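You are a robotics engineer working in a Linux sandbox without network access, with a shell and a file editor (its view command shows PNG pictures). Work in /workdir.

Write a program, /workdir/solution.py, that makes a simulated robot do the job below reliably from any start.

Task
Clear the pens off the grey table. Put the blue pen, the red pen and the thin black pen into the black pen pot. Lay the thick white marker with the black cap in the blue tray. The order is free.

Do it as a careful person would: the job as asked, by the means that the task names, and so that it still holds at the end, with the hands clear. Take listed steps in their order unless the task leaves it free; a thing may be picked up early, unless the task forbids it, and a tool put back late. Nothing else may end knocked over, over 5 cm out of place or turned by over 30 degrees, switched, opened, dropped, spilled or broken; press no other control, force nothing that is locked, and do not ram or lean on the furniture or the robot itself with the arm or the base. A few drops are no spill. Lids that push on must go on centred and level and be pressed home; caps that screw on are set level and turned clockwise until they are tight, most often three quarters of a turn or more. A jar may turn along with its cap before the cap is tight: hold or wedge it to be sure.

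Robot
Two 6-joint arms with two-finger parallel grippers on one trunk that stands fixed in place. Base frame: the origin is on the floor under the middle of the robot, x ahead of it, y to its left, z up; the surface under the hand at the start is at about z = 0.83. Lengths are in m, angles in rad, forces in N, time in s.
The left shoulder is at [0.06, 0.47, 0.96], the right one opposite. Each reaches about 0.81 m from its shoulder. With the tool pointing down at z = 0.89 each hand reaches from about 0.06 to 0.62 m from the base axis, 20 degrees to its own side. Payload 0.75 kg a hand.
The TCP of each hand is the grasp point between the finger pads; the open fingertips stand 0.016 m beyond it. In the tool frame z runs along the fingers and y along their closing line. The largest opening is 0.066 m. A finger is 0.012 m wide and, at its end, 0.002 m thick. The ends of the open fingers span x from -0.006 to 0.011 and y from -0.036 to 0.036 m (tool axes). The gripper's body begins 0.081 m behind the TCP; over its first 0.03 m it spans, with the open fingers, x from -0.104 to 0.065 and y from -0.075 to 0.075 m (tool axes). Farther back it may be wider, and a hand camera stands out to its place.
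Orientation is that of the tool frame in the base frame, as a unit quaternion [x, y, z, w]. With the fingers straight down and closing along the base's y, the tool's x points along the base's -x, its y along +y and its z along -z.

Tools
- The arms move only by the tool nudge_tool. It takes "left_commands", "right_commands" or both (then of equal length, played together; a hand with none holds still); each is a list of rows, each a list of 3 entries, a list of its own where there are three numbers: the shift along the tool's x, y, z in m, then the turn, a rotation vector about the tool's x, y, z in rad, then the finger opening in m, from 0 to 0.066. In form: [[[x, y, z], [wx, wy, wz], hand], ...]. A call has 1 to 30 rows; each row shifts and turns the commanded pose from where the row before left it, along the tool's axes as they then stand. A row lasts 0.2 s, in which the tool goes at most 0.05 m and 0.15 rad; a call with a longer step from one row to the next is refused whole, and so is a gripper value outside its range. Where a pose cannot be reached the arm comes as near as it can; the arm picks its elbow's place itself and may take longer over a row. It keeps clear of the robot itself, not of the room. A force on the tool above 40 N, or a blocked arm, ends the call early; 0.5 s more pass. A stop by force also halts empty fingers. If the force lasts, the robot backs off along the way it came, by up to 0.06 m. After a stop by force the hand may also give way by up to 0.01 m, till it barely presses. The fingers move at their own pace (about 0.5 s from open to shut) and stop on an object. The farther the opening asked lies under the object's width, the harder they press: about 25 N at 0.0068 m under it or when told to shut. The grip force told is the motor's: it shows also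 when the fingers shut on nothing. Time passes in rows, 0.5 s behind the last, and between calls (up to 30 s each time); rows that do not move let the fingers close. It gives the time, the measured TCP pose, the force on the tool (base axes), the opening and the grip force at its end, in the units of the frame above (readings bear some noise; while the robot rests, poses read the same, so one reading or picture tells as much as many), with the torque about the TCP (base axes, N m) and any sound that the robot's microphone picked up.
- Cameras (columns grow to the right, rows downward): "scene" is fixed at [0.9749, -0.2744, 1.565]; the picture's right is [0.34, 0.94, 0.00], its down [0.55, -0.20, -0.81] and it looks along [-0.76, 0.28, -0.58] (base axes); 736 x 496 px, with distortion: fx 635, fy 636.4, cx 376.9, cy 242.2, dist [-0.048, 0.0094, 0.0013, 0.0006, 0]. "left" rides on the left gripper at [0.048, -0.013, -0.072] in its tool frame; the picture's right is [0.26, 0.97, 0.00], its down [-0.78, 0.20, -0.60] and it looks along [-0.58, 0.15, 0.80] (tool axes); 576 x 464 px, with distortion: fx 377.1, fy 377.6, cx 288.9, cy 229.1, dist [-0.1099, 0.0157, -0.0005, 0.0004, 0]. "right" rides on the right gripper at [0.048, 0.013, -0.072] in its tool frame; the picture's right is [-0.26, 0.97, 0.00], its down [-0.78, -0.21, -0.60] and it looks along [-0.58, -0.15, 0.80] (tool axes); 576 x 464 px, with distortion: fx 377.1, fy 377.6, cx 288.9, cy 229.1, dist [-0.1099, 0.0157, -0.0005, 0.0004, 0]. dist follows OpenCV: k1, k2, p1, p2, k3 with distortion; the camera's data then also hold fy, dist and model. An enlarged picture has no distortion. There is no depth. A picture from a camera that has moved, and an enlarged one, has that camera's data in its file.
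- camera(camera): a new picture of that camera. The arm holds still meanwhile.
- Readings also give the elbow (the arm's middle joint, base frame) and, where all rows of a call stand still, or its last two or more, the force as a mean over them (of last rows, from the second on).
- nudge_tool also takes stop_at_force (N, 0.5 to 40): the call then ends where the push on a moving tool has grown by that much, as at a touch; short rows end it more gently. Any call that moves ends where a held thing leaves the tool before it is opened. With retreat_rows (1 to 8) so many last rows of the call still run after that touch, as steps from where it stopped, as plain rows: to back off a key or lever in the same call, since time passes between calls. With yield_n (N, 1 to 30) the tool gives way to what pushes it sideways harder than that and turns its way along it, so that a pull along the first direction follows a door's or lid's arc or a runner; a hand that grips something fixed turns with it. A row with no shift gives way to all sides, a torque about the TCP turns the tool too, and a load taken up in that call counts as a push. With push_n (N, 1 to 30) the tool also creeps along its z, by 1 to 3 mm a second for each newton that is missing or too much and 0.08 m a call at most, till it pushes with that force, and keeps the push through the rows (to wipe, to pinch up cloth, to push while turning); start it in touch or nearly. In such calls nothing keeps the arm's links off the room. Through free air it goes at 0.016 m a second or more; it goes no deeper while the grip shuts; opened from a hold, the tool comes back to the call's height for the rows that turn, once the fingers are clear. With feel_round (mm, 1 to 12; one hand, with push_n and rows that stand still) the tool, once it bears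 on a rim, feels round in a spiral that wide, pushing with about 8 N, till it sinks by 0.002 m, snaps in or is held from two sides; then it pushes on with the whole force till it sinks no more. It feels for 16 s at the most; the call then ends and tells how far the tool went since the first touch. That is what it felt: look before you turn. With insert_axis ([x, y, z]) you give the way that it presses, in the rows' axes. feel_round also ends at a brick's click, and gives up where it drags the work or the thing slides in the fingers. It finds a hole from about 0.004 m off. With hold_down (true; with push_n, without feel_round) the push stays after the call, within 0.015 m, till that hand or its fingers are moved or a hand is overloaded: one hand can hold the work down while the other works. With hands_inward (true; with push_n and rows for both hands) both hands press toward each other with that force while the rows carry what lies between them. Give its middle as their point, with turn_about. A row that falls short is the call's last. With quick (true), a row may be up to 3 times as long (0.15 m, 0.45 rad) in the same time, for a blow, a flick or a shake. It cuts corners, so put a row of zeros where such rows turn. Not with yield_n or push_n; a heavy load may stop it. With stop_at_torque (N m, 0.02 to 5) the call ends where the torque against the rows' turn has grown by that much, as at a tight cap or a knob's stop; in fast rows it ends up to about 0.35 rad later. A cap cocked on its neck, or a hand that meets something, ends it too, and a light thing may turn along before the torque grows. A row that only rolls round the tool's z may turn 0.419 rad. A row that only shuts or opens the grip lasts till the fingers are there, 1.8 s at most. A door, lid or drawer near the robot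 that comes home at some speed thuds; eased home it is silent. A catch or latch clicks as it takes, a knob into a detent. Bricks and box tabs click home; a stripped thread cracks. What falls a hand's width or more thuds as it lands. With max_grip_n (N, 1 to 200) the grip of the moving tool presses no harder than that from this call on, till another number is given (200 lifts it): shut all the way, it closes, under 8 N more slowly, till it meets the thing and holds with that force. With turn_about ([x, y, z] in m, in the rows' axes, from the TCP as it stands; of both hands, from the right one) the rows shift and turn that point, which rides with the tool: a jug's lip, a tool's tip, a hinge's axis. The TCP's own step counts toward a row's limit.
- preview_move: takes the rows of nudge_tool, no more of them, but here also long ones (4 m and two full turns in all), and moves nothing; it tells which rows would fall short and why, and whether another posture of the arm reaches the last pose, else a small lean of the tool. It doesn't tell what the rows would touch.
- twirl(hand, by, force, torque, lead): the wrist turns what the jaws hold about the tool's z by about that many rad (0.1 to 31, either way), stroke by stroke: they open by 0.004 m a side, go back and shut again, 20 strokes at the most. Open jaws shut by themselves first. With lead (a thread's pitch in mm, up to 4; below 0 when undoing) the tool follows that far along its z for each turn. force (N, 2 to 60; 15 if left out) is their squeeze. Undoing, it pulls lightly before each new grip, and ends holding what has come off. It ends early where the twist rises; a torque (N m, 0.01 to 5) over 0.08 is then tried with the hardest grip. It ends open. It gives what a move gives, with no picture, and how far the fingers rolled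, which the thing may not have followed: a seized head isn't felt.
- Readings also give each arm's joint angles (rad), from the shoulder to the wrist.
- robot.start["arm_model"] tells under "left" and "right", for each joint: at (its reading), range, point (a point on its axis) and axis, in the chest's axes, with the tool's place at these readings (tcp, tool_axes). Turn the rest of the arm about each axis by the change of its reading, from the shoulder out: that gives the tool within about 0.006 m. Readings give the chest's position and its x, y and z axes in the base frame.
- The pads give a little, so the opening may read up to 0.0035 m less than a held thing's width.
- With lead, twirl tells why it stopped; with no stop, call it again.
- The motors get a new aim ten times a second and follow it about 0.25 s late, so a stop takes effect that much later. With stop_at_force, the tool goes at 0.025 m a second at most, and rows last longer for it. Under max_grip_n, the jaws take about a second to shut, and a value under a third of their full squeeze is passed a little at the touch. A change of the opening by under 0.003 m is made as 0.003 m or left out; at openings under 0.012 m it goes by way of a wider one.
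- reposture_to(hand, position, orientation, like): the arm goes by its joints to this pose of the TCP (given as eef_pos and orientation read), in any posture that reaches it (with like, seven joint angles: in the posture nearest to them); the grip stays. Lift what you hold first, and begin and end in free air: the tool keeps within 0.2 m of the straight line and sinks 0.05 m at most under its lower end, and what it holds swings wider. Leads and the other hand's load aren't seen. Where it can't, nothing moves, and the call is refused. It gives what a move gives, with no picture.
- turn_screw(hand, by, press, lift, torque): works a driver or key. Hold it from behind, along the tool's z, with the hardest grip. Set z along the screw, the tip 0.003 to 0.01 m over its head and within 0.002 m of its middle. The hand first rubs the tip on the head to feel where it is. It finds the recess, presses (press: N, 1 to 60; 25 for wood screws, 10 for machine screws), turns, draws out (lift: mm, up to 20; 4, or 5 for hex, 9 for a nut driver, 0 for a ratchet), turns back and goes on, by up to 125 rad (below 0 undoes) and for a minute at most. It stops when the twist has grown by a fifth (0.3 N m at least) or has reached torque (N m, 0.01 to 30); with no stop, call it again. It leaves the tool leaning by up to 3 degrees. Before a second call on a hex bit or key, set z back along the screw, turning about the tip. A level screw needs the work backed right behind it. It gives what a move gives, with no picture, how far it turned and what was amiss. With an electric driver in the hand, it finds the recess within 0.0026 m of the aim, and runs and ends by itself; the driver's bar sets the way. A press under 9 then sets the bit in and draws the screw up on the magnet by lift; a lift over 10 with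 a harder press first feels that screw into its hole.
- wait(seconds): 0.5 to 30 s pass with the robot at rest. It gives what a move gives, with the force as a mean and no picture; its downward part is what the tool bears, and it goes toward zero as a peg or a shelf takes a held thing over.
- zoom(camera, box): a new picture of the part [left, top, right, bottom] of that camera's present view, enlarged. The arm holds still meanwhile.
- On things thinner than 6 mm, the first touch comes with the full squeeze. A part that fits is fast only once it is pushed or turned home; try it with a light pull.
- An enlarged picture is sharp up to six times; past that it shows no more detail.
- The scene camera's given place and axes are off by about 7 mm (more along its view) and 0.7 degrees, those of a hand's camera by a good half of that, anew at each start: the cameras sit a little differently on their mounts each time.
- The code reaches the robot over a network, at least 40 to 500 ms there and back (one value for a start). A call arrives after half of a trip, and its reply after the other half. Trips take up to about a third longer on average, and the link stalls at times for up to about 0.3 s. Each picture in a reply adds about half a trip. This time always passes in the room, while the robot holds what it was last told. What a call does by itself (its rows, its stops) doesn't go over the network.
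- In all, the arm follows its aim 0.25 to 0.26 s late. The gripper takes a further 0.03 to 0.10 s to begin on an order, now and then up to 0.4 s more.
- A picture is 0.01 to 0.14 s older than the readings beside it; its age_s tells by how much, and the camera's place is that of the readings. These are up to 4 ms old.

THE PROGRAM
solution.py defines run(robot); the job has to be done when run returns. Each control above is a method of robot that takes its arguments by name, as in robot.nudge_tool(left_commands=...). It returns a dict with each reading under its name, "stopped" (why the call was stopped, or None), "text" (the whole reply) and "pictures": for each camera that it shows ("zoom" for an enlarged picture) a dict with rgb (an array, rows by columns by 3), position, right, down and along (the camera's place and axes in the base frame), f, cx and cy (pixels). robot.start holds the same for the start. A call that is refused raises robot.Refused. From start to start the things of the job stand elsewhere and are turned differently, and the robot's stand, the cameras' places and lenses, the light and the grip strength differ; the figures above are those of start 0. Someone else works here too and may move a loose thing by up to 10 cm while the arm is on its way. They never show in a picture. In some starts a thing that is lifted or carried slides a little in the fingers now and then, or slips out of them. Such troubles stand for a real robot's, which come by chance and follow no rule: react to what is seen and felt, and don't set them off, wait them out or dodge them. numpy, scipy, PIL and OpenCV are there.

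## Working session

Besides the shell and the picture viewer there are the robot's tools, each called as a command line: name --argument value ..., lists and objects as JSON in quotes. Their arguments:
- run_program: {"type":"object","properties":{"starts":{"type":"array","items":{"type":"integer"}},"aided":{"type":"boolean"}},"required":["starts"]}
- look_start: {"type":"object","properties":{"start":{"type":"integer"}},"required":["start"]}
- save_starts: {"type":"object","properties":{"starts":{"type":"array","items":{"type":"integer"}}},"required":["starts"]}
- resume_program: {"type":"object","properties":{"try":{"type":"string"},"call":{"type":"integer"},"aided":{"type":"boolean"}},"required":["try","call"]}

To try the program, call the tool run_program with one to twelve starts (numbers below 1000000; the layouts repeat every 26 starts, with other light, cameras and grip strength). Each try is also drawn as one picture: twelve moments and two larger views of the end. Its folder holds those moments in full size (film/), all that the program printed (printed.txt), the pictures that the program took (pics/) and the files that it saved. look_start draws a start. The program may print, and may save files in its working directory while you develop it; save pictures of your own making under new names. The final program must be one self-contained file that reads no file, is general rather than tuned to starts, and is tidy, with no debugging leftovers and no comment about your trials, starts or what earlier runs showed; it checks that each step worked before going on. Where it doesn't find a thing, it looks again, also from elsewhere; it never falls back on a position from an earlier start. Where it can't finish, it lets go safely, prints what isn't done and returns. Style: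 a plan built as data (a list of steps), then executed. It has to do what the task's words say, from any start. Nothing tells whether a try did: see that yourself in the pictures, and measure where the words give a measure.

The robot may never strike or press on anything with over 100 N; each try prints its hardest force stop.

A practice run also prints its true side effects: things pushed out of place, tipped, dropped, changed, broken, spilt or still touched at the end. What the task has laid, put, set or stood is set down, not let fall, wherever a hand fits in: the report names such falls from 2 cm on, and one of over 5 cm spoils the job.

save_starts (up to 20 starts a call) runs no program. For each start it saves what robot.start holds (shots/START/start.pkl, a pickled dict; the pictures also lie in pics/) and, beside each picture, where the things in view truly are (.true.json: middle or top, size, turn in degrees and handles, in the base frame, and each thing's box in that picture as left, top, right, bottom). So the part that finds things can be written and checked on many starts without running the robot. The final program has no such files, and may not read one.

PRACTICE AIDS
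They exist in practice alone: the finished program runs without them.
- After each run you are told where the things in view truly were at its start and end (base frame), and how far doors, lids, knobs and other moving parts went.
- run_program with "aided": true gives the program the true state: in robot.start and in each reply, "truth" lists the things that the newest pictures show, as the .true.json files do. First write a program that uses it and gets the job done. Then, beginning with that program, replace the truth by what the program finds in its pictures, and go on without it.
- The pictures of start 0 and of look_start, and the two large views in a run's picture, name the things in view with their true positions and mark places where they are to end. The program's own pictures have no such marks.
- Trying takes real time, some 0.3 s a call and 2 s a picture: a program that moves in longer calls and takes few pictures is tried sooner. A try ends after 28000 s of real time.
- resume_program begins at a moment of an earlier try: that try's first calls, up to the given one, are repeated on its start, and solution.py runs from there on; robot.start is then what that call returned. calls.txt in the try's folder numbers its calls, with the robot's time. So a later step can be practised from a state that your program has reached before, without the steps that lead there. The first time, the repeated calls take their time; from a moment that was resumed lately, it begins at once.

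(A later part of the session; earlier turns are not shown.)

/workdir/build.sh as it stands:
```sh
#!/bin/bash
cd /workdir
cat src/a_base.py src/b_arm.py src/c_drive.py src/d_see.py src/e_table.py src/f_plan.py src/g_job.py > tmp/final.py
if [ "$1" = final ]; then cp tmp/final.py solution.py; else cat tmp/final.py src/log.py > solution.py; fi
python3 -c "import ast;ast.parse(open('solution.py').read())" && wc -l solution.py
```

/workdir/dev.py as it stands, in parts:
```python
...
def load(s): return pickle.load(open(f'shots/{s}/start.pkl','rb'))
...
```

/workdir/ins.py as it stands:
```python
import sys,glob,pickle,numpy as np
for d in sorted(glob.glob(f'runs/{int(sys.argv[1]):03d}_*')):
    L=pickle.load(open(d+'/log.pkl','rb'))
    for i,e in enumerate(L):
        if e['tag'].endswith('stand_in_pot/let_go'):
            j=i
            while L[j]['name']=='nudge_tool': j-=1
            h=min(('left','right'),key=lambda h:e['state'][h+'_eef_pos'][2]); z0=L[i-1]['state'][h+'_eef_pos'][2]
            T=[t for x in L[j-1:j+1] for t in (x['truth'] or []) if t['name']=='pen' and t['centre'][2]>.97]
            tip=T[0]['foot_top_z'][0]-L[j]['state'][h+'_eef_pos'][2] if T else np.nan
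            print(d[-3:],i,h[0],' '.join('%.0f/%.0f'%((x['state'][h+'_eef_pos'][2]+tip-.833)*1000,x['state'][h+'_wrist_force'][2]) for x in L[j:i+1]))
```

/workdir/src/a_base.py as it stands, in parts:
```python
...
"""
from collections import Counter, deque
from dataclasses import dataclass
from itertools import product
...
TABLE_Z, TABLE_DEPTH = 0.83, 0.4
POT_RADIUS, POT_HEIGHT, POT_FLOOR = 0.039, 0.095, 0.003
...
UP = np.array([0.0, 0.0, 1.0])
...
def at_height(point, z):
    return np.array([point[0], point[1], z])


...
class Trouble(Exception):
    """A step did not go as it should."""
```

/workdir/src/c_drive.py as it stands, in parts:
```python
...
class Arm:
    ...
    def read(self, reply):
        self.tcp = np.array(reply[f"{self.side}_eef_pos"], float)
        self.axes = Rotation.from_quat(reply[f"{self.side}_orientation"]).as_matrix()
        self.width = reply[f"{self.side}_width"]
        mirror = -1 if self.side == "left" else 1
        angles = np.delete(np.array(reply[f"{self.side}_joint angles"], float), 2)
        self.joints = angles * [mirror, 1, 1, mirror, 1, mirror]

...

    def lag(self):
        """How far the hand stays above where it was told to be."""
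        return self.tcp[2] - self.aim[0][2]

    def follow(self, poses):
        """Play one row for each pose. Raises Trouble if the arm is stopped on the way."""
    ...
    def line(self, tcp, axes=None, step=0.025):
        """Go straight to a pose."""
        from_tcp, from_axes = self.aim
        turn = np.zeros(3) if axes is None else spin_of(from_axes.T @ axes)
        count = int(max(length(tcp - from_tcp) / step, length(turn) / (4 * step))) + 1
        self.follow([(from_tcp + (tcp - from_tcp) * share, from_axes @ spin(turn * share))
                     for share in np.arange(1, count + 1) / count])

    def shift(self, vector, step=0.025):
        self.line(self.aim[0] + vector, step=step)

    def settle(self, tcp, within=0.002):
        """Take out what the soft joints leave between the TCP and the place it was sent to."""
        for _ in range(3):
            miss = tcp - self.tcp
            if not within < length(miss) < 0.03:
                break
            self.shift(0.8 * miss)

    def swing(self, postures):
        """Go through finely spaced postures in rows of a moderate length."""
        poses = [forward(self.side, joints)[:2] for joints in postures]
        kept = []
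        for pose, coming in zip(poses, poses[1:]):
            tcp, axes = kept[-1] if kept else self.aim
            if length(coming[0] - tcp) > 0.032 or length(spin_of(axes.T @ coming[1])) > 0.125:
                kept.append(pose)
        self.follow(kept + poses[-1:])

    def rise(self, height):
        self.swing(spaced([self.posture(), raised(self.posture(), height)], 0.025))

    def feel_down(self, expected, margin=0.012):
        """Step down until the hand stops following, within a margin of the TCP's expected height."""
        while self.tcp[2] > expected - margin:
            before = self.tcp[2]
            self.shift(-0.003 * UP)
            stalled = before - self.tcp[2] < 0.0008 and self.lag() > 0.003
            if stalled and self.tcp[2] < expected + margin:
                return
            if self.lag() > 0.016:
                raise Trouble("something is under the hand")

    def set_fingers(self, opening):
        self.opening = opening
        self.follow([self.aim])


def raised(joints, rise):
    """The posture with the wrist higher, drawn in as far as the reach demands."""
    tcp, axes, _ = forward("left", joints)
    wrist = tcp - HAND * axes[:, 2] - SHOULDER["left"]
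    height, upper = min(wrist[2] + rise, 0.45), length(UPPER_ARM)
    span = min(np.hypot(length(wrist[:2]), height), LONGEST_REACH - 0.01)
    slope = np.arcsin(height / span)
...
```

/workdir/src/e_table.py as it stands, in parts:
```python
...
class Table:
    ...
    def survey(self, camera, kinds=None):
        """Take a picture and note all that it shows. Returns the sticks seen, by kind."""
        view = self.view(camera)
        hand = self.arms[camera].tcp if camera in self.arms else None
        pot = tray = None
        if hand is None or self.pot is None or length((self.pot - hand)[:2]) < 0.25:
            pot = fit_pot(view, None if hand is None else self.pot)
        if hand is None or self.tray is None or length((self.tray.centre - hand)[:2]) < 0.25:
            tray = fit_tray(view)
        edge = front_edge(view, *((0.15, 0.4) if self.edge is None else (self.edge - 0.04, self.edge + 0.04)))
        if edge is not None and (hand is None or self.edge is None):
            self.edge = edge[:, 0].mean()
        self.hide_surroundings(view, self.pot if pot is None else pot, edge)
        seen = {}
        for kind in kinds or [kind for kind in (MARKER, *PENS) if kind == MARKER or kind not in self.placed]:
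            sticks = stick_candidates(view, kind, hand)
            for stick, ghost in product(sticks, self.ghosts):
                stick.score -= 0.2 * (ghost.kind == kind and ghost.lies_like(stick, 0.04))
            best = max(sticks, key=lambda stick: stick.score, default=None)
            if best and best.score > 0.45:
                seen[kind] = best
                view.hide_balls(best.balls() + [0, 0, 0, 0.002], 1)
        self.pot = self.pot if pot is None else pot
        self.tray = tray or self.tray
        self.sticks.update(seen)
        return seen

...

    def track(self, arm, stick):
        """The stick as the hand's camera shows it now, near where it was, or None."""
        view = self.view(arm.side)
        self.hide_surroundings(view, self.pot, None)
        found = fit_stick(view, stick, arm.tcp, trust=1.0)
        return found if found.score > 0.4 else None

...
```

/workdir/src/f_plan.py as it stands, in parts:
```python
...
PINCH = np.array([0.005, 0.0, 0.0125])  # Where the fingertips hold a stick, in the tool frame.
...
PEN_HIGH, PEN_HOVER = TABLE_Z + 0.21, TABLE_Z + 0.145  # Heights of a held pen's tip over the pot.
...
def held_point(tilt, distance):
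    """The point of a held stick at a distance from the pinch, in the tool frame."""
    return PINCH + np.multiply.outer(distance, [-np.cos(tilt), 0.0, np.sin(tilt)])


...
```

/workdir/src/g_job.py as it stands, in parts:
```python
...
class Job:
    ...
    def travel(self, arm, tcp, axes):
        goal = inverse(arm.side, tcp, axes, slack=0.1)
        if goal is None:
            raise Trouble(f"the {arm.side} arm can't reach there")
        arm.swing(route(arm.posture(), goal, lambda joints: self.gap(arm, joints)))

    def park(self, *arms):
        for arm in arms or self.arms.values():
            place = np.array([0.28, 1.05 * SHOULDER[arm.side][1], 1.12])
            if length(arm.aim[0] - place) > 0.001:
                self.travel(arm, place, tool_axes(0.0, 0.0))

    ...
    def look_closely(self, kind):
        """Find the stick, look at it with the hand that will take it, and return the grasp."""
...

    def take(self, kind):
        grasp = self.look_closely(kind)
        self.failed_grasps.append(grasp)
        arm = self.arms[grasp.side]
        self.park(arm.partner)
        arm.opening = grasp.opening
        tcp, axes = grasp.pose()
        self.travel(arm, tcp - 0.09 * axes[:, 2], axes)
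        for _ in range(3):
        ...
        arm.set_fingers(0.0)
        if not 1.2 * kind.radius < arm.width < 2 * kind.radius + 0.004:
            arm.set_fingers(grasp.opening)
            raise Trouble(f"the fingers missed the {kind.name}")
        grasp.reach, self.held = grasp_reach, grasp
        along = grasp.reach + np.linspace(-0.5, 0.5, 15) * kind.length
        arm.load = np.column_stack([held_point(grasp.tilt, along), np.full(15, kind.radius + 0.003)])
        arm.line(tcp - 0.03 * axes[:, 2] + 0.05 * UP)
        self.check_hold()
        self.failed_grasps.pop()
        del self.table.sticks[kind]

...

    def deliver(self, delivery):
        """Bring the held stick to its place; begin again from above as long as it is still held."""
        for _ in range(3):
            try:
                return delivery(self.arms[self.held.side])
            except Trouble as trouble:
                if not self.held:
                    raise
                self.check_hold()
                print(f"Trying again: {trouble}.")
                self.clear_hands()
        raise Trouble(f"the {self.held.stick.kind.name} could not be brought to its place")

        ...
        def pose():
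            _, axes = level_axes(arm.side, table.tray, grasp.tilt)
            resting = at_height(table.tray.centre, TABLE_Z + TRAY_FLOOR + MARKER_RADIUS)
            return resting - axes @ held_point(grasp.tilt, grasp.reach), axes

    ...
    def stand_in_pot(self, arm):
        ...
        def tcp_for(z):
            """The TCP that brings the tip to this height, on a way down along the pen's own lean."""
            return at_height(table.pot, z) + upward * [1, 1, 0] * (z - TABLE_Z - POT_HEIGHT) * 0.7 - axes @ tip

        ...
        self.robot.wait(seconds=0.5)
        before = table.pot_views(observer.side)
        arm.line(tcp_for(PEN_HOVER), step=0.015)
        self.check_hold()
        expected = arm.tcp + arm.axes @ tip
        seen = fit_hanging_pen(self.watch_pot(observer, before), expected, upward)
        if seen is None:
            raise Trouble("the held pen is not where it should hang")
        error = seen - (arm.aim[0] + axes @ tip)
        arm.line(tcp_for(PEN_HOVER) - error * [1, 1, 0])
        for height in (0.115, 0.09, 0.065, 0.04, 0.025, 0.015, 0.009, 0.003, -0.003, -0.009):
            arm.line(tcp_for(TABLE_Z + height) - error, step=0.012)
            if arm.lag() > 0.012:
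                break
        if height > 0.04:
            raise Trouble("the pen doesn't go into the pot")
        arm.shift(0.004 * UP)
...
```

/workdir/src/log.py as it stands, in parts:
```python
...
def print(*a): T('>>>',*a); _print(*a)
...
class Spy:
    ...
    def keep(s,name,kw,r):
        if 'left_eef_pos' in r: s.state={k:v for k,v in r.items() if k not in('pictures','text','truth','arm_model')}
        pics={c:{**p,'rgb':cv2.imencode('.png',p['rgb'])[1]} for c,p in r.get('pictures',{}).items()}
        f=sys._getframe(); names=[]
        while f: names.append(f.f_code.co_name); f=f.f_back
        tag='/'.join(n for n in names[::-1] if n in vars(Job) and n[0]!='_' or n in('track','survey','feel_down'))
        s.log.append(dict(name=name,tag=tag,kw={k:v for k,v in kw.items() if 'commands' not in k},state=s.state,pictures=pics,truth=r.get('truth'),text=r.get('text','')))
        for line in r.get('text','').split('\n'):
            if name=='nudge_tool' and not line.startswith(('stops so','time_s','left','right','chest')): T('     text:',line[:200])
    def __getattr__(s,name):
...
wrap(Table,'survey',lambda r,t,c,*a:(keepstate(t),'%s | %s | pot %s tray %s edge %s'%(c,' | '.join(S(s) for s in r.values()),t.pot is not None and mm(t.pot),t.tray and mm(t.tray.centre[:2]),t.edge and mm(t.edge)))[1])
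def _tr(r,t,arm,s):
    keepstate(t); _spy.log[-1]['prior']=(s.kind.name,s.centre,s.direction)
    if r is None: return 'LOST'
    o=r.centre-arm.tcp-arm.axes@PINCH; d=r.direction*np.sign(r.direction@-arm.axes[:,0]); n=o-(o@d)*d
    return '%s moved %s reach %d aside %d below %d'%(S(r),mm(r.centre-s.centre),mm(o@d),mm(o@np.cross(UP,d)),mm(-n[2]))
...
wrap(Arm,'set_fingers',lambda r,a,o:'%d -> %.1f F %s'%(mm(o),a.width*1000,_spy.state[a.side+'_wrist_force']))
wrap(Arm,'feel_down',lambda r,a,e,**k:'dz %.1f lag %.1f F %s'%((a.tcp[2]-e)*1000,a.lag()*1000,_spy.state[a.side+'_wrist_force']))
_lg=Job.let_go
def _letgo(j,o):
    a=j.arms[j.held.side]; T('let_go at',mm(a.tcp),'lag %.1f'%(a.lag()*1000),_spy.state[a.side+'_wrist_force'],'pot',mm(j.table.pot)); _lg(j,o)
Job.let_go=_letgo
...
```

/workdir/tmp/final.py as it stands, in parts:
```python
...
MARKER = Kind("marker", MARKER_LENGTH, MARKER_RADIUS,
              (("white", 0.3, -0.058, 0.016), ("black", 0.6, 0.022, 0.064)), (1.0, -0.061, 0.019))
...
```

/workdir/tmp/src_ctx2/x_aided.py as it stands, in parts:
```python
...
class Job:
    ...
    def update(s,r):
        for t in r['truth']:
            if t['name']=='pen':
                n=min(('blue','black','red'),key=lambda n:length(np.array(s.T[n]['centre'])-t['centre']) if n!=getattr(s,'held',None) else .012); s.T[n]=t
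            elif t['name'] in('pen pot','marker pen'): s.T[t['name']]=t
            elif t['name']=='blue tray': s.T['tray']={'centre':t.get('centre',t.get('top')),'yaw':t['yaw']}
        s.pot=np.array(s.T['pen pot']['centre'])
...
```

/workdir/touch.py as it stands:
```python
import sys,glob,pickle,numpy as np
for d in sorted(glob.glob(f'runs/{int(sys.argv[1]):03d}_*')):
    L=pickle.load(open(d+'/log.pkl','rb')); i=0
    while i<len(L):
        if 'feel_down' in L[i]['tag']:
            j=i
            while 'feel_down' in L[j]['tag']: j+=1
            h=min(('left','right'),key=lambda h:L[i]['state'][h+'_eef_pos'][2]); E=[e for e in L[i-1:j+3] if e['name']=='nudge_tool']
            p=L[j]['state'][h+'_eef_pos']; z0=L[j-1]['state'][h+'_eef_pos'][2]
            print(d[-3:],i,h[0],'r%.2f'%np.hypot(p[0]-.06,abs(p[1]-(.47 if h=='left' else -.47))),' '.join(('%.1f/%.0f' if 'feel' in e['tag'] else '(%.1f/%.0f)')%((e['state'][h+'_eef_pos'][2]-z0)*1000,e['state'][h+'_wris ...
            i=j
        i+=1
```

```bash
cd /workdir && python3 touch.py 8; python3 touch.py 7; python3 ins.py 8; cut -c1-170 runs/008_start0/trace.txt | head -70
```

```text
rt0 12 r r0.48 (10.2/6) 7.6/7 5.2/6 1.4/5 0.2/10 0.0/16 (0.3/0) (0.0/1)
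rt0 28 r r0.29 (6.9/7) 3.4/9 0.4/10 0.0/19 (0.2/2) (-0.1/3) (8.5/-11)
rt0 45 l r0.24 (8.7/7) 6.2/7 3.7/8 1.1/7 0.1/15 0.0/27 (0.0/13) (0.0/3)
rt0 63 l r0.39 (8.8/4) 5.0/5 2.1/6 0.0/7 0.0/13 (-0.1/6) (-0.2/5)
rt0 107 l r0.57 (1.4/3) 0.7/4 0.0/7 (0.0/4) (0.0/4)
rt0 150 l r0.22 (7.9/9) 4.2/8 2.1/9 0.3/14 0.0/37 (0.3/-11) (0.2/-3)
t10 20 r r0.57 (13.1/5) 9.5/5 7.4/5 5.3/5 2.6/5 0.1/7 0.0/9 (-0.1/4) (-0.1/4)
t10 66 l r0.43 (5.9/5) 2.2/5 0.0/7 0.0/8 (-0.1/7) (-0.4/4)
t10 110 l r0.43 (7.0/5) 3.4/6 0.9/6 0.0/10 0.0/14 (0.0/8) (-0.8/8)
t10 155 r r0.49 (14.3/7) 10.0/5 7.6/6 4.0/6 1.7/5 0.0/11 0.0/13 (0.0/1) (-0.3/-0)
t10 172 r r0.28 (13.3/7) 9.3/8 5.2/9 2.0/7 0.3/16 0.0/22 (0.0/6) (0.1/3) (9.4/-12)
rt0 92 l 133/5 128/4 107/6 87/7 62/7 36/6 22/6 12/7 6/6 1/8 -0/14 -1/21 -1/13 -1/1
rt0 134 l 136/5 138/-6 114/6 89/7 64/6 40/7 25/6 14/6 8/6 2/7 1/13 0/17 0/10 0/-2
rt0 177 l 151/7 143/1 113/7 88/5 62/6 37/5 22/6 11/5 7/5 1/7 1/15 1/9 1/-1
t10 50 r 120/6 126/-7 114/5 90/5 72/6 51/6 36/6 26/7 20/7 14/6 8/6 3/6 2/2 1/2
t10 94 l 138/6 138/5 110/4 92/4 78/7 54/6 39/7 28/6 22/6 16/7 10/6 4/6 3/2 3/2
t10 138 l 142/5 144/6 116/4 96/4 80/6 58/7 43/6 34/7 27/5 21/7 15/5 9/6 8/1 8/0
[  3   6.8] survey scene | mark [361, -87, 839] 24 0.79 | red  [384, 13, 835] 25 0.83 | blue [211, 371, 835] -74 0.85 | blac [416, 308, 835] 94 0.59 | pot [251, 178, 830]
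[  4   6.8] survey scene | mark [361, -87, 839] 24 0.79 | red  [384, 13, 835] 25 0.82 | blue [211, 371, 835] -74 0.86 | blac [413, 325, 835] 97 0.59 | pot [251, 178, 830]
[  4   6.8] choose_grasp right az 24 tilt 15 roll 0 reach 0 open 48
[  6  19.4] survey right | mark [360, -95, 834] 26 0.83 | red  [387, 7, 830] 27 0.52 | pot [251, 178, 830] tray [298, -298] edge 183
[  6  19.4] calibrate [0, -9, 0]
[  6  19.4] choose_grasp right az 26 tilt 15 roll 0 reach 0 open 48
[  9  25.9] track mark [367, -102, 839] 25 0.66 moved [7, -6, 5] reach 10 aside -10 below 33
[ 16  32.9] feel_down dz -2.0 lag 13.3 F [1.7, 1.5, 16.4]
[ 18  33.9] track mark [372, -103, 839] 25 0.64 moved [6, -1, 0] reach 3 aside -4 below -1
[ 19  35.5] set_fingers 0 -> 15.6 F [2.4, 1.6, 1.4]
[ 30  48.2] feel_down dz 1.2 lag 9.2 F [-0.8, -1.7, 18.9]
[ 31  49.2] let_go at [299, -308, 856] lag 4.4 [-3.4, -1.5, 2.4] pot [251, 170, 830]
[ 32  50.3] set_fingers 48 -> 47.3 F [-5.8, -2.6, 2.7]
[ 36  56.2] survey scene | mark [276, -309, 839] 77 0.86 | red  [383, 4, 835] 25 0.83 | blue [211, 363, 835] -74 0.85 | blac [416, 300, 835] 94 0.59 | pot [251, 169, 830]
[ 37  56.2] survey scene | mark [276, -308, 839] 77 0.86 | red  [383, 4, 835] 25 0.83 | blue [211, 363, 835] -74 0.85 | blac [416, 300, 835] 94 0.58 | pot [250, 170, 829]
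[ 37  56.2] choose_grasp left az 106 tilt 15 roll 0 reach 43 open 40
[ 39  69.0] survey left | blue [224, 351, 835] -74 0.91 | pot [250, 170, 829] tray [289, -307] edge 186
[ 39  69.0] calibrate [13, -20, 0]
[ 39  69.0] choose_grasp left az 106 tilt 15 roll 0 reach 43 open 40
[ 42  74.5] track blue [225, 352, 836] -74 0.89 moved [1, 0, 1] reach 55 aside 1 below 34
[ 49  81.7] feel_down dz -0.5 lag 9.6 F [-0.6, 0.4, 27.4]
[ 51  82.6] track blue [225, 351, 837] -74 0.86 moved [0, 0, 1] reach 42 aside 0 below -1
[ 52  84.1]      text: stops so far: 1, the hardest at 40 N
[ 52  84.1]      text: stopped in row 1 (left hand): the force on the tool passed its limit at 40 N (the readings are from after the stop); the commanded pose is now the 
[ 52  84.1] >>> Could not put the blue pen into the pen pot: the left arm was halted: stopped in row 1 (left hand): the force on the tool passed its limit at 40 N (the re
[ 53  86.4]      text: stops so far: 1, the hardest at 40 N
[ 54  90.6]      text: stops so far: 1, the hardest at 40 N
[ 55  90.6] survey scene | mark [290, -320, 839] 77 0.86 | red  [397, -8, 835] 25 0.83 | blac [429, 288, 835] 94 0.59 | pot [264, 158, 830] tray [302, -319] edge 199
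[ 55  90.6] choose_grasp left az 274 tilt 35 roll 0 reach 43 open 40
[ 56  98.2]      text: heard: thud
[ 56  98.2]      text: stops so far: 1, the hardest at 40 N
[ 57  98.2] survey left | red  [398, -4, 834] 29 0.84 | blac [421, 286, 833] -84 0.77 | pot [264, 158, 830] tray [302, -319] edge 199
[ 57  98.2] calibrate [5, -22, 0]
[ 57  98.2] choose_grasp left az -84 tilt 35 roll 0 reach 43 open 40
[ 58 103.4]      text: stops so far: 1, the hardest at 40 N
[ 59 104.8]      text: stops so far: 1, the hardest at 40 N
[ 60 104.8] track blac [421, 284, 837] -84 0.64 moved [0, -2, 4] reach 62 aside 0 below 27
[ 61 106.2]      text: stops so far: 1, the hardest at 40 N
[ 62 107.1]      text: stops so far: 1, the hardest at 40 N
[ 63 108.0]      text: stops so far: 1, the hardest at 40 N
[ 64 109.0]      text: stops so far: 1, the hardest at 40 N
[ 65 109.9]      text: stops so far: 1, the hardest at 40 N
[ 66 110.8]      text: stops so far: 1, the hardest at 40 N
[ 66 110.8] feel_down dz -1.2 lag 7.1 F [-3.7, 3.3, 13.0]
[ 67 111.8]      text: stops so far: 1, the hardest at 40 N
[ 68 111.8] track blac [420, 296, 836] -84 0.41 moved [-1, 12, -1] reach 29 aside -2 below 2
[ 69 113.6]      text: stops so far: 1, the hardest at 40 N
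[ 69 113.6] set_fingers 0 -> 8.3 F [-1.6, 1.2, 4.9]
[ 70 115.1]      text: stops so far: 1, the hardest at 40 N
[ 71 121.9]      text: stops so far: 1, the hardest at 40 N
[ 72 124.7]      text: stops so far: 1, the hardest at 40 N
[ 73 128.9]      text: stops so far: 1, the hardest at 40 N
[ 77 132.7]      text: stops so far: 1, the hardest at 40 N
[ 79 132.7] fit_hanging_pen 1 views, expected [260, 155, 974] off [-4, -11, -2]
[ 80 135.2]      text: stops so far: 1, the hardest at 40 N
[ 81 136.5]      text: stops so far: 1, the hardest at 40 N
[ 82 137.8]      text: stops so far: 1, the hardest at 40 N
[ 83 139.2]      text: stops so far: 1, the hardest at 40 N
[ 84 140.5]      text: stops so far: 1, the hardest at 40 N
[ 85 141.7]      text: stops so far: 1, the hardest at 40 N
[ 86 142.6]      text: stops so far: 1, the hardest at 40 N
[ 87 143.6]      text: stops so far: 1, the hardest at 40 N
[ 88 144.6]      text: stops so far: 1, the hardest at 40 N
[ 89 145.5]      text: stops so far: 1, the hardest at 40 N
[ 90 146.5]      text: stops so far: 1, the hardest at 40 N
[ 91 147.4]      text: stops so far: 1, the hardest at 40 N
[ 91 147.4] let_go at [259, 165, 944] lag 11.8 [3.0, -1.8, 12.9] pot [256, 156, 830]
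[ 92 149.0]      text: stops so far: 1, the hardest at 40 N
[ 92 149.0] set_fingers 26 -> 26.3 F [-0.6, -4.8, 0.9]
[ 93 150.5]      text: stops so far: 1, the hardest at 40 N
```

```bash
cd /workdir && python3 - <<'EOF'
import re
def sub(path, old, new, count=1):
    s=open(path).read()
    assert s.count(old)>=1, (path, old)
    open(path,'w').write(s.replace(old,new,count))
sub('src/a_base.py',"from collections import Counter, deque\n","")
sub('src/c_drive.py','''        self.width = reply[f"{self.side}_width"]
''','''        self.width = reply[f"{self.side}_width"]
        self.push = reply[f"{self.side}_wrist_force"][2]  # Upward, with the joints' friction in it.
''')
sub('src/c_drive.py','''    def lag(self):
        """How far the hand stays above where it was told to be."""
        return self.tcp[2] - self.aim[0][2]

''','')
s=open('src/c_drive.py').read()
a=s.index('    def settle('); b=s.index('    def swing(')
s=s[:a]+'''    def home_in(self, tcp, step=0.025):
        """Shift by what the TCP lacks of this place, so that the sag of the soft joints is made up."""
        self.shift(tcp - self.tcp, step)

'''+s[b:]
a=s.index('    def feel_down('); b=s.index('    def set_fingers(')
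s=s[:a]+'''    def feel_down(self, expected, margin=0.012):
        """Step down until the hand bears on something, within a margin of the TCP's expected height."""
        free, stalls = max(self.push, 4.0), 0
        while self.tcp[2] > expected - margin:
            before = self.tcp[2]
            self.shift(-0.003 * UP)
            sunk = before - self.tcp[2]
            stalls = stalls + 1 if sunk < 0.0005 else 0
            if stalls > 3 or sunk < 0.002 and self.push > free + 4.5:
                break
            if sunk > 0.002:
                free = max(self.push, 4.0)

    def ease_off(self, clearance=None):
        """After a touch, draw up until the hand no longer presses, or has risen by a clearance."""
        touched = self.tcp[2]
        for _ in range(10):
            self.shift(0.003 * UP)
            if self.tcp[2] - touched > (clearance or 0.0005) or not clearance and self.push < 1.0:
                break

'''+s[b:]
s=s.replace('''                free = max(self.push, 4.0)

    def ease_off''','''                free = max(self.push, 4.0)
        if self.tcp[2] > expected + margin:
            raise Trouble("something is in the way under the hand")

    def ease_off''')
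open('src/c_drive.py','w').write(s)

s=open('src/g_job.py').read()
a=s.index('    def take('); b=s.index('    def deliver(')
s=s[:a]+'''    def straddle(self, arm, grasp):
        """Bring the open fingers down to the table on both sides of the stick."""
        kind, (tcp, axes) = grasp.stick.kind, grasp.pose()
        self.travel(arm, tcp - 0.09 * axes[:, 2], axes)
        for _ in range(3):
            arm.line(tcp - 0.03 * axes[:, 2], axes)
            seen = self.table.track(arm, grasp.stick, trust=1.0)
            if seen is None:
                raise Trouble(f"the {kind.name} is no longer in front of the fingers")
            grasp.stick = seen
            tcp = grasp.pose()[0] + (grasp.pose()[1] - arm.axes) @ PINCH
            arm.home_in(tcp + 0.016 * UP)
            arm.home_in(tcp + 0.009 * UP)
            arm.feel_down(tcp[2])
            arm.ease_off(0.0015 if kind == MARKER else None)
            grasp.stick = self.table.track(arm, seen, trust=4.0) or seen
            offset = grasp.stick.centre - arm.tcp - arm.axes @ PINCH
            reach, aside = offset @ grasp.along(), offset @ np.cross(UP, grasp.along())
            if abs(aside) < grasp.opening / 2 - kind.radius - 0.002 and abs(reach - grasp.reach) < 0.014:
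                grasp.reach = reach
                return
        raise Trouble(f"the fingers don't get round the {kind.name}")

    def take(self, kind):
        grasp = self.look_closely(kind)
        self.failed_grasps.append(grasp)
        arm = self.arms[grasp.side]
        self.park(arm.partner)
        arm.opening = grasp.opening
        self.straddle(arm, grasp)
        along = grasp.reach + np.linspace(-0.5, 0.5, 15) * kind.length
        arm.load = np.column_stack([held_point(grasp.tilt, along), np.full(15, kind.radius + 0.003)])
        self.held = grasp
        arm.set_fingers(0.0)
        self.check_hold(least=1.2)
        arm.home_in(arm.tcp - 0.03 * arm.axes[:, 2] + 0.06 * UP)
        self.check_hold()
        self.failed_grasps.pop()
        self.table.sticks.pop(kind, None)

    def check_hold(self, least=0.7):
        """The fingers must stand as far apart as the stick is thick: by least times its radius or more."""
        grasp, kind = self.held, self.held.stick.kind
        arm = self.arms[grasp.side]
        if not least * kind.radius < arm.width < 2 * kind.radius + 0.005:
            self.let_go(grasp.opening)
            raise Trouble(f"the {kind.name} is not between the fingers")

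    def let_go(self, opening):
        arm = self.arms[self.held.side]
        self.held = arm.load = None
        arm.set_fingers(opening)

    def set_down(self, tcp, axes):
        """Lower the held stick until it lies at this pose of the hand, and let go of it."""
        arm, kind = self.arms[self.held.side], self.held.stick.kind
        arm.line(tcp + 0.025 * UP, axes)
        arm.home_in(tcp + 0.011 * UP)
        arm.feel_down(tcp[2], margin=0.014)
        arm.ease_off()
        self.let_go(2 * kind.radius + 0.012)
        arm.shift(0.03 * UP)
        arm.rise(0.08)

'''+s[b:]
a=s.index('        error = seen - (arm.aim'); b=s.index('        self.check_hold()\n        self.let_go(0.026)')
s=s[:a]+'''        error = seen - (arm.tcp + axes @ tip)
        arm.home_in(at_height(tcp_for(PEN_HOVER) - error, arm.tcp[2]))
        pushes = []
        for height in (0.12, 0.1, 0.085, 0.07, 0.055, 0.04, 0.026, 0.014):
            arm.home_in(tcp_for(TABLE_Z + height) - error, step=0.012)
            pushes.append(max(arm.push, 4.0))
            if arm.push > np.median(pushes) + 6:
                break
        else:
            arm.feel_down(tcp_for(TABLE_Z + POT_FLOOR)[2] - error[2], margin=0.016)
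        if height > 0.03:
            raise Trouble("the pen doesn't go into the pot")
        arm.ease_off()
'''+s[b:]
open('src/g_job.py','w').write(s)
sub('src/e_table.py','''    def track(self, arm, stick):''','''    def track(self, arm, stick, trust):''')
sub('src/e_table.py','''arm.tcp, trust=1.0)''','''arm.tcp, trust)''')
sub('src/e_table.py','''        self.sticks.update(seen)
''','''        self.sticks.update({kind: stick for kind, stick in seen.items()
                            if stick.score > 0.55 or kind not in self.sticks})
''')
sub('src/log.py',"def _tr(r,t,arm,s):","def _tr(r,t,arm,s,trust):")
sub('src/log.py',"not line.startswith(('stops so',","not line.strip().startswith(('stops so',")
sub('src/log.py',"'dz %.1f lag %.1f F %s'%((a.tcp[2]-e)*1000,a.lag()*1000,","'dz %.1f lag %.1f F %s'%((a.tcp[2]-e)*1000,(a.tcp[2]-a.aim[0][2])*1000,")
sub('src/log.py',"'lag %.1f'%(a.lag()*1000),","")
sub('src/log.py',"n in('track','survey','feel_down')","n in('track','survey','feel_down','ease_off')")
EOF
grep -n "stops so" src/log.py; python3 - <<'EOF'
import pickle
L=pickle.load(open('/workdir/runs/008_start0/log.pkl','rb'))
print(repr(L[53]['text'][:300])); print(repr(L[52]['text'][:900]))
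EOF
./build.sh
```

```text
21:            if name=='nudge_tool' and not line.strip().startswith(('stops so','time_s','left','right','chest')): T('     text:',line[:200])
'time_s: 86.4\nleft_eef_pos: [0.31, 0.2291, 1.0037]\nleft_orientation: [0.794, -0.582, 0.174, -0.022]\nleft_wrist_force: [0.3, -1.6, -8.4]\nleft_wrist_torque: [-0.37, -0.19, -0.04]\nleft_width: 0.0084\nleft_grasp_force: 23.9\nleft_joint angles: [0.829, -0.229, 0.0, 2.051, -0.129, 0.986, 2.758]\nleft_elbow: ['
"time_s: 84.1\nleft_eef_pos: [0.2337, 0.3116, 0.8487]\nleft_orientation: [0.791, -0.599, -0.096, -0.072]\nleft_wrist_force: [0.3, -2.5, 3.1]\nleft_mean force: [-2.4, -0.74, 12.0]\nleft_wrist_torque: [-0.06, -0.16, -0.06]\nleft_width: 0.0183\nleft_grasp_force: 0.5\nleft_joint angles: [0.829, 0.028, 0.0, 2.344, -0.127, 0.99, 2.754]\nleft_elbow: [0.1062, 0.4201, 1.2579]\nright_eef_pos: [0.2798, -0.495, 1.1172]\nright_orientation: [-0.002, 1.0, 0.01, -0.005]\nright_wrist_force: [-2.2, -0.9, -2.9]\nright_mean force: [4.47, -0.48, 0.03]\nright_wrist_torque: [0.04, -0.28, 0.03]\nright_width: 0.0475\nright_grasp_force: 0.0\nright_joint angles: [-0.131, -0.428, 0.0, 1.799, 0.019, 1.784, -0.131]\nright_elbow: [-0.009, -0.461, 1.258]\nleft joints allow a turn about the tool's z of: [5.76, -0.175]\nchest position: [-0.0002, -0.0003, 0.96]\nchest axes: [[1.0, 0.0, 0.0], [0.0, 1.0, 0.0], [0.0, 0.0, 1.0]]\nstops so far: 1, t"
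1360 solution.py
```

run_program --starts '[1,2,3,4]' --aided true

```text
start 1: the program ran to its end; ended at 331 s after 223 calls; force stops 0; side effects: none; picture: runs/009_start1/film.png
truly, at the start (base frame, m): pen middle [0.347, 0.418, 0.835], turned 75.0 degrees; pen pot middle [0.26, 0.138, 0.878], turned 3.0 degrees; pen middle [0.421, 0.293, 0.835], turned 104.0 degrees; pen middle [0.375, -0.048, 0.835], turned 131.0 degrees; marker pen middle [0.223, -0.041, 0.839], turned -94.0 degrees; blue tray top [0.306, -0.305, 0.832], turned -85.0 degrees; blue tray middle [0.306, -0.305, 0.841], turned -85.0 degrees; blank pink-grip toothbrush middle [0.572, 0.171, 0.843], turned 0.0 degrees; blank toothbrush middle [0.572, 0.247, 0.843], turned -1.0 degrees; blank green-grip toothbrush middle [0.577, 0.209, 0.843], turned 0.0 degrees; grey tray middle [0.575, 0.19, 0.841], turned -90.0 degrees; blank orange-grip toothbrush middle [0.575, 0.133, 0.843], turned -1.0 degrees
truly, at the end (base frame, m): pen middle [0.265, 0.142, 0.893], turned 34.0 degrees; pen pot middle [0.26, 0.138, 0.878], turned 3.0 degrees; pen middle [0.281, 0.14, 0.901], turned 23.0 degrees; pen middle [0.26, 0.152, 0.895], turned 33.0 degrees; marker pen middle [0.295, -0.313, 0.844], turned -175.0 degrees; blue tray top [0.306, -0.305, 0.832], turned -85.0 degrees; blue tray middle [0.306, -0.305, 0.841], turned -85.0 degrees; sponge middle [0.52, -0.44, 0.846]; belt switch middle [0.54, -0.635, 0.9], turned to 0.0 degrees (shut 0.0, open 60.0); hex key middle [0.525, -0.53, 0.832], turned -10.0 degrees
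truly, parts that move: belt switch turns from 0 (shut) to 60 (open) degrees: 0 at the start, 0 to 0 on the way, 0 at the end; belt speed dial turns from 0 (shut) to 120 (open) degrees: 0 at the start, 0 to 0 on the way, 0 at the end
Could not lay the marker in the blue tray: the marker is no longer in front of the fingers.
Done.
calls 224 time 328.6

start 2: the program ran to its end; ended at 403 s after 208 calls; force stops 0; side effects: none; picture: runs/009_start2/film.png
truly, at the start (base frame, m): pen middle [0.323, 0.388, 0.835], turned 33.0 degrees; pen pot middle [0.285, 0.143, 0.878], turned -150.0 degrees; pen middle [0.342, 0.243, 0.835], turned 3.0 degrees; pen middle [0.496, -0.029, 0.835], turned -23.0 degrees; marker pen middle [0.269, -0.004, 0.839], turned 1.0 degrees; blue tray top [0.309, -0.363, 0.832], turned -73.0 degrees; sponge middle [0.52, -0.44, 0.846]; belt switch middle [0.54, -0.635, 0.9], turned to 0.0 degrees (shut 0.0, open 60.0); blue tray middle [0.309, -0.363, 0.841], turned -73.0 degrees; hex key middle [0.525, -0.53, 0.832], turned -10.0 degrees; belt speed dial middle [0.54, -0.7, 0.9], turned to 0.0 degrees (shut 0.0, open 120.0); blank pink-grip toothbrush middle [0.572, 0.171, 0.843], turned 0.0 degrees; blank orange-grip toothbrush middle [0.575, 0.133, 0.843], turned -1.0 degrees; blank green-grip toothbrush middle [0.577, 0.209, 0.843], turned 0.0 degrees; grey tray middle [0.575, 0.19, 0.841], turned -90.0 degrees; blank toothbrush middle [0.572, 0.247, 0.843], turned -1.0 degrees
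truly, at the end (base frame, m): pen middle [0.288, 0.142, 0.895], turned -162.0 degrees; pen pot middle [0.284, 0.143, 0.878], turned -150.0 degrees; pen middle [0.289, 0.151, 0.894], turned 17.0 degrees; pen middle [0.296, 0.137, 0.893], turned -153.0 degrees; marker pen middle [0.317, -0.371, 0.843], turned 18.0 degrees; blue tray top [0.309, -0.363, 0.832], turned -73.0 degrees; blue tray middle [0.309, -0.363, 0.841], turned -73.0 degrees; sponge middle [0.52, -0.44, 0.846]; belt switch middle [0.54, -0.635, 0.9], turned to 0.0 degrees (shut 0.0, open 60.0); hex key middle [0.525, -0.53, 0.832], turned -10.0 degrees; belt speed dial middle [0.54, -0.7, 0.9], turned to 0.0 degrees (shut 0.0, open 120.0); lamp switch middle [0.54, -0.765, 0.9], turned to 60.0 degrees (shut 0.0, open 60.0)
truly, parts that move: belt switch turns from 0 (shut) to 60 (open) degrees: 0 at the start, 0 to 0 on the way, 0 at the end; belt speed dial turns from 0 (shut) to 120 (open) degrees: 0 at the start, 0 to 0 on the way, 0 at the end; lamp switch turns from 0 (shut) to 60 (open) degrees: 60 at the start, 60 to 60 on the way, 60 at the end
Done.
calls 209 time 401.4

start 3: the program ran to its end; ended at 301 s after 211 calls; force stops 0; side effects: none; picture: runs/009_start3/film.png
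truly, at the start (base frame, m): pen middle [0.295, 0.29, 0.835], turned -88.0 degrees; pen pot middle [0.437, -0.05, 0.878], turned -1.0 degrees; pen middle [0.311, 0.095, 0.835], turned -127.0 degrees; pen middle [0.454, -0.138, 0.835], turned -21.0 degrees; marker pen middle [0.293, -0.042, 0.839], turned 137.0 degrees; blue tray top [0.48, -0.331, 0.832], turned -79.0 degrees; blank pink-grip toothbrush middle [0.572, 0.071, 0.843], turned 0.0 degrees; blank orange-grip toothbrush middle [0.575, 0.033, 0.843], turned -1.0 degrees; blank green-grip toothbrush middle [0.577, 0.109, 0.843], turned 0.0 degrees; grey tray middle [0.575, 0.09, 0.841], turned -90.0 degrees; blank toothbrush middle [0.572, 0.147, 0.843], turned -1.0 degrees; blue tray middle [0.48, -0.331, 0.841], turned -79.0 degrees
truly, at the end (base frame, m): pen middle [0.426, -0.051, 0.892], turned -23.0 degrees; pen pot middle [0.433, -0.052, 0.878], turned 1.0 degrees; pen middle [0.44, -0.042, 0.894], turned 9.0 degrees; pen middle [0.444, -0.067, 0.894], turned 5.0 degrees; marker pen middle [0.463, -0.324, 0.843], turned 12.0 degrees; blue tray top [0.479, -0.331, 0.832], turned -79.0 degrees; sponge middle [0.52, -0.54, 0.846]; blue tray middle [0.479, -0.331, 0.841], turned -79.0 degrees; hex key middle [0.525, -0.63, 0.832], turned -10.0 degrees; belt switch middle [0.54, -0.735, 0.9], turned to 0.0 degrees (shut 0.0, open 60.0)
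truly, parts that move: belt switch turns from 0 (shut) to 60 (open) degrees: 0 at the start, 0 to 0 on the way, 0 at the end
Done.
calls 212 time 300.7

start 4: the program ran to its end; ended at 338 s after 212 calls; force stops 0; side effects: none; picture: runs/009_start4/film.png
truly, at the start (base frame, m): pen middle [0.381, 0.214, 0.835], turned 88.0 degrees; pen pot middle [0.331, -0.09, 0.878], turned 170.0 degrees; pen middle [0.377, 0.042, 0.835], turned -5.0 degrees; pen middle [0.424, -0.134, 0.835], turned 93.0 degrees; marker pen middle [0.223, -0.243, 0.839], turned 86.0 degrees; blue tray top [0.353, -0.415, 0.832], turned 91.0 degrees; blue tray middle [0.353, -0.415, 0.841], turned 91.0 degrees
truly, at the end (base frame, m): pen middle [0.325, -0.093, 0.895], turned 152.0 degrees; pen pot middle [0.332, -0.089, 0.878], turned 170.0 degrees; pen middle [0.333, -0.082, 0.893], turned -138.0 degrees; pen middle [0.315, -0.095, 0.895], turned 86.0 degrees; marker pen middle [0.351, -0.404, 0.843], turned 0.0 degrees; blue tray top [0.353, -0.415, 0.832], turned 91.0 degrees; blue tray middle [0.353, -0.415, 0.841], turned 91.0 degrees; sponge middle [0.52, -0.59, 0.846]; hex key middle [0.525, -0.68, 0.832], turned -10.0 degrees; belt switch middle [0.54, -0.785, 0.9], turned to 0.0 degrees (shut 0.0, open 60.0)
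truly, parts that move: belt switch turns from 0 (shut) to 60 (open) degrees: 0 at the start, 0 to 0 on the way, 0 at the end
Done.
calls 213 time 337.0
```

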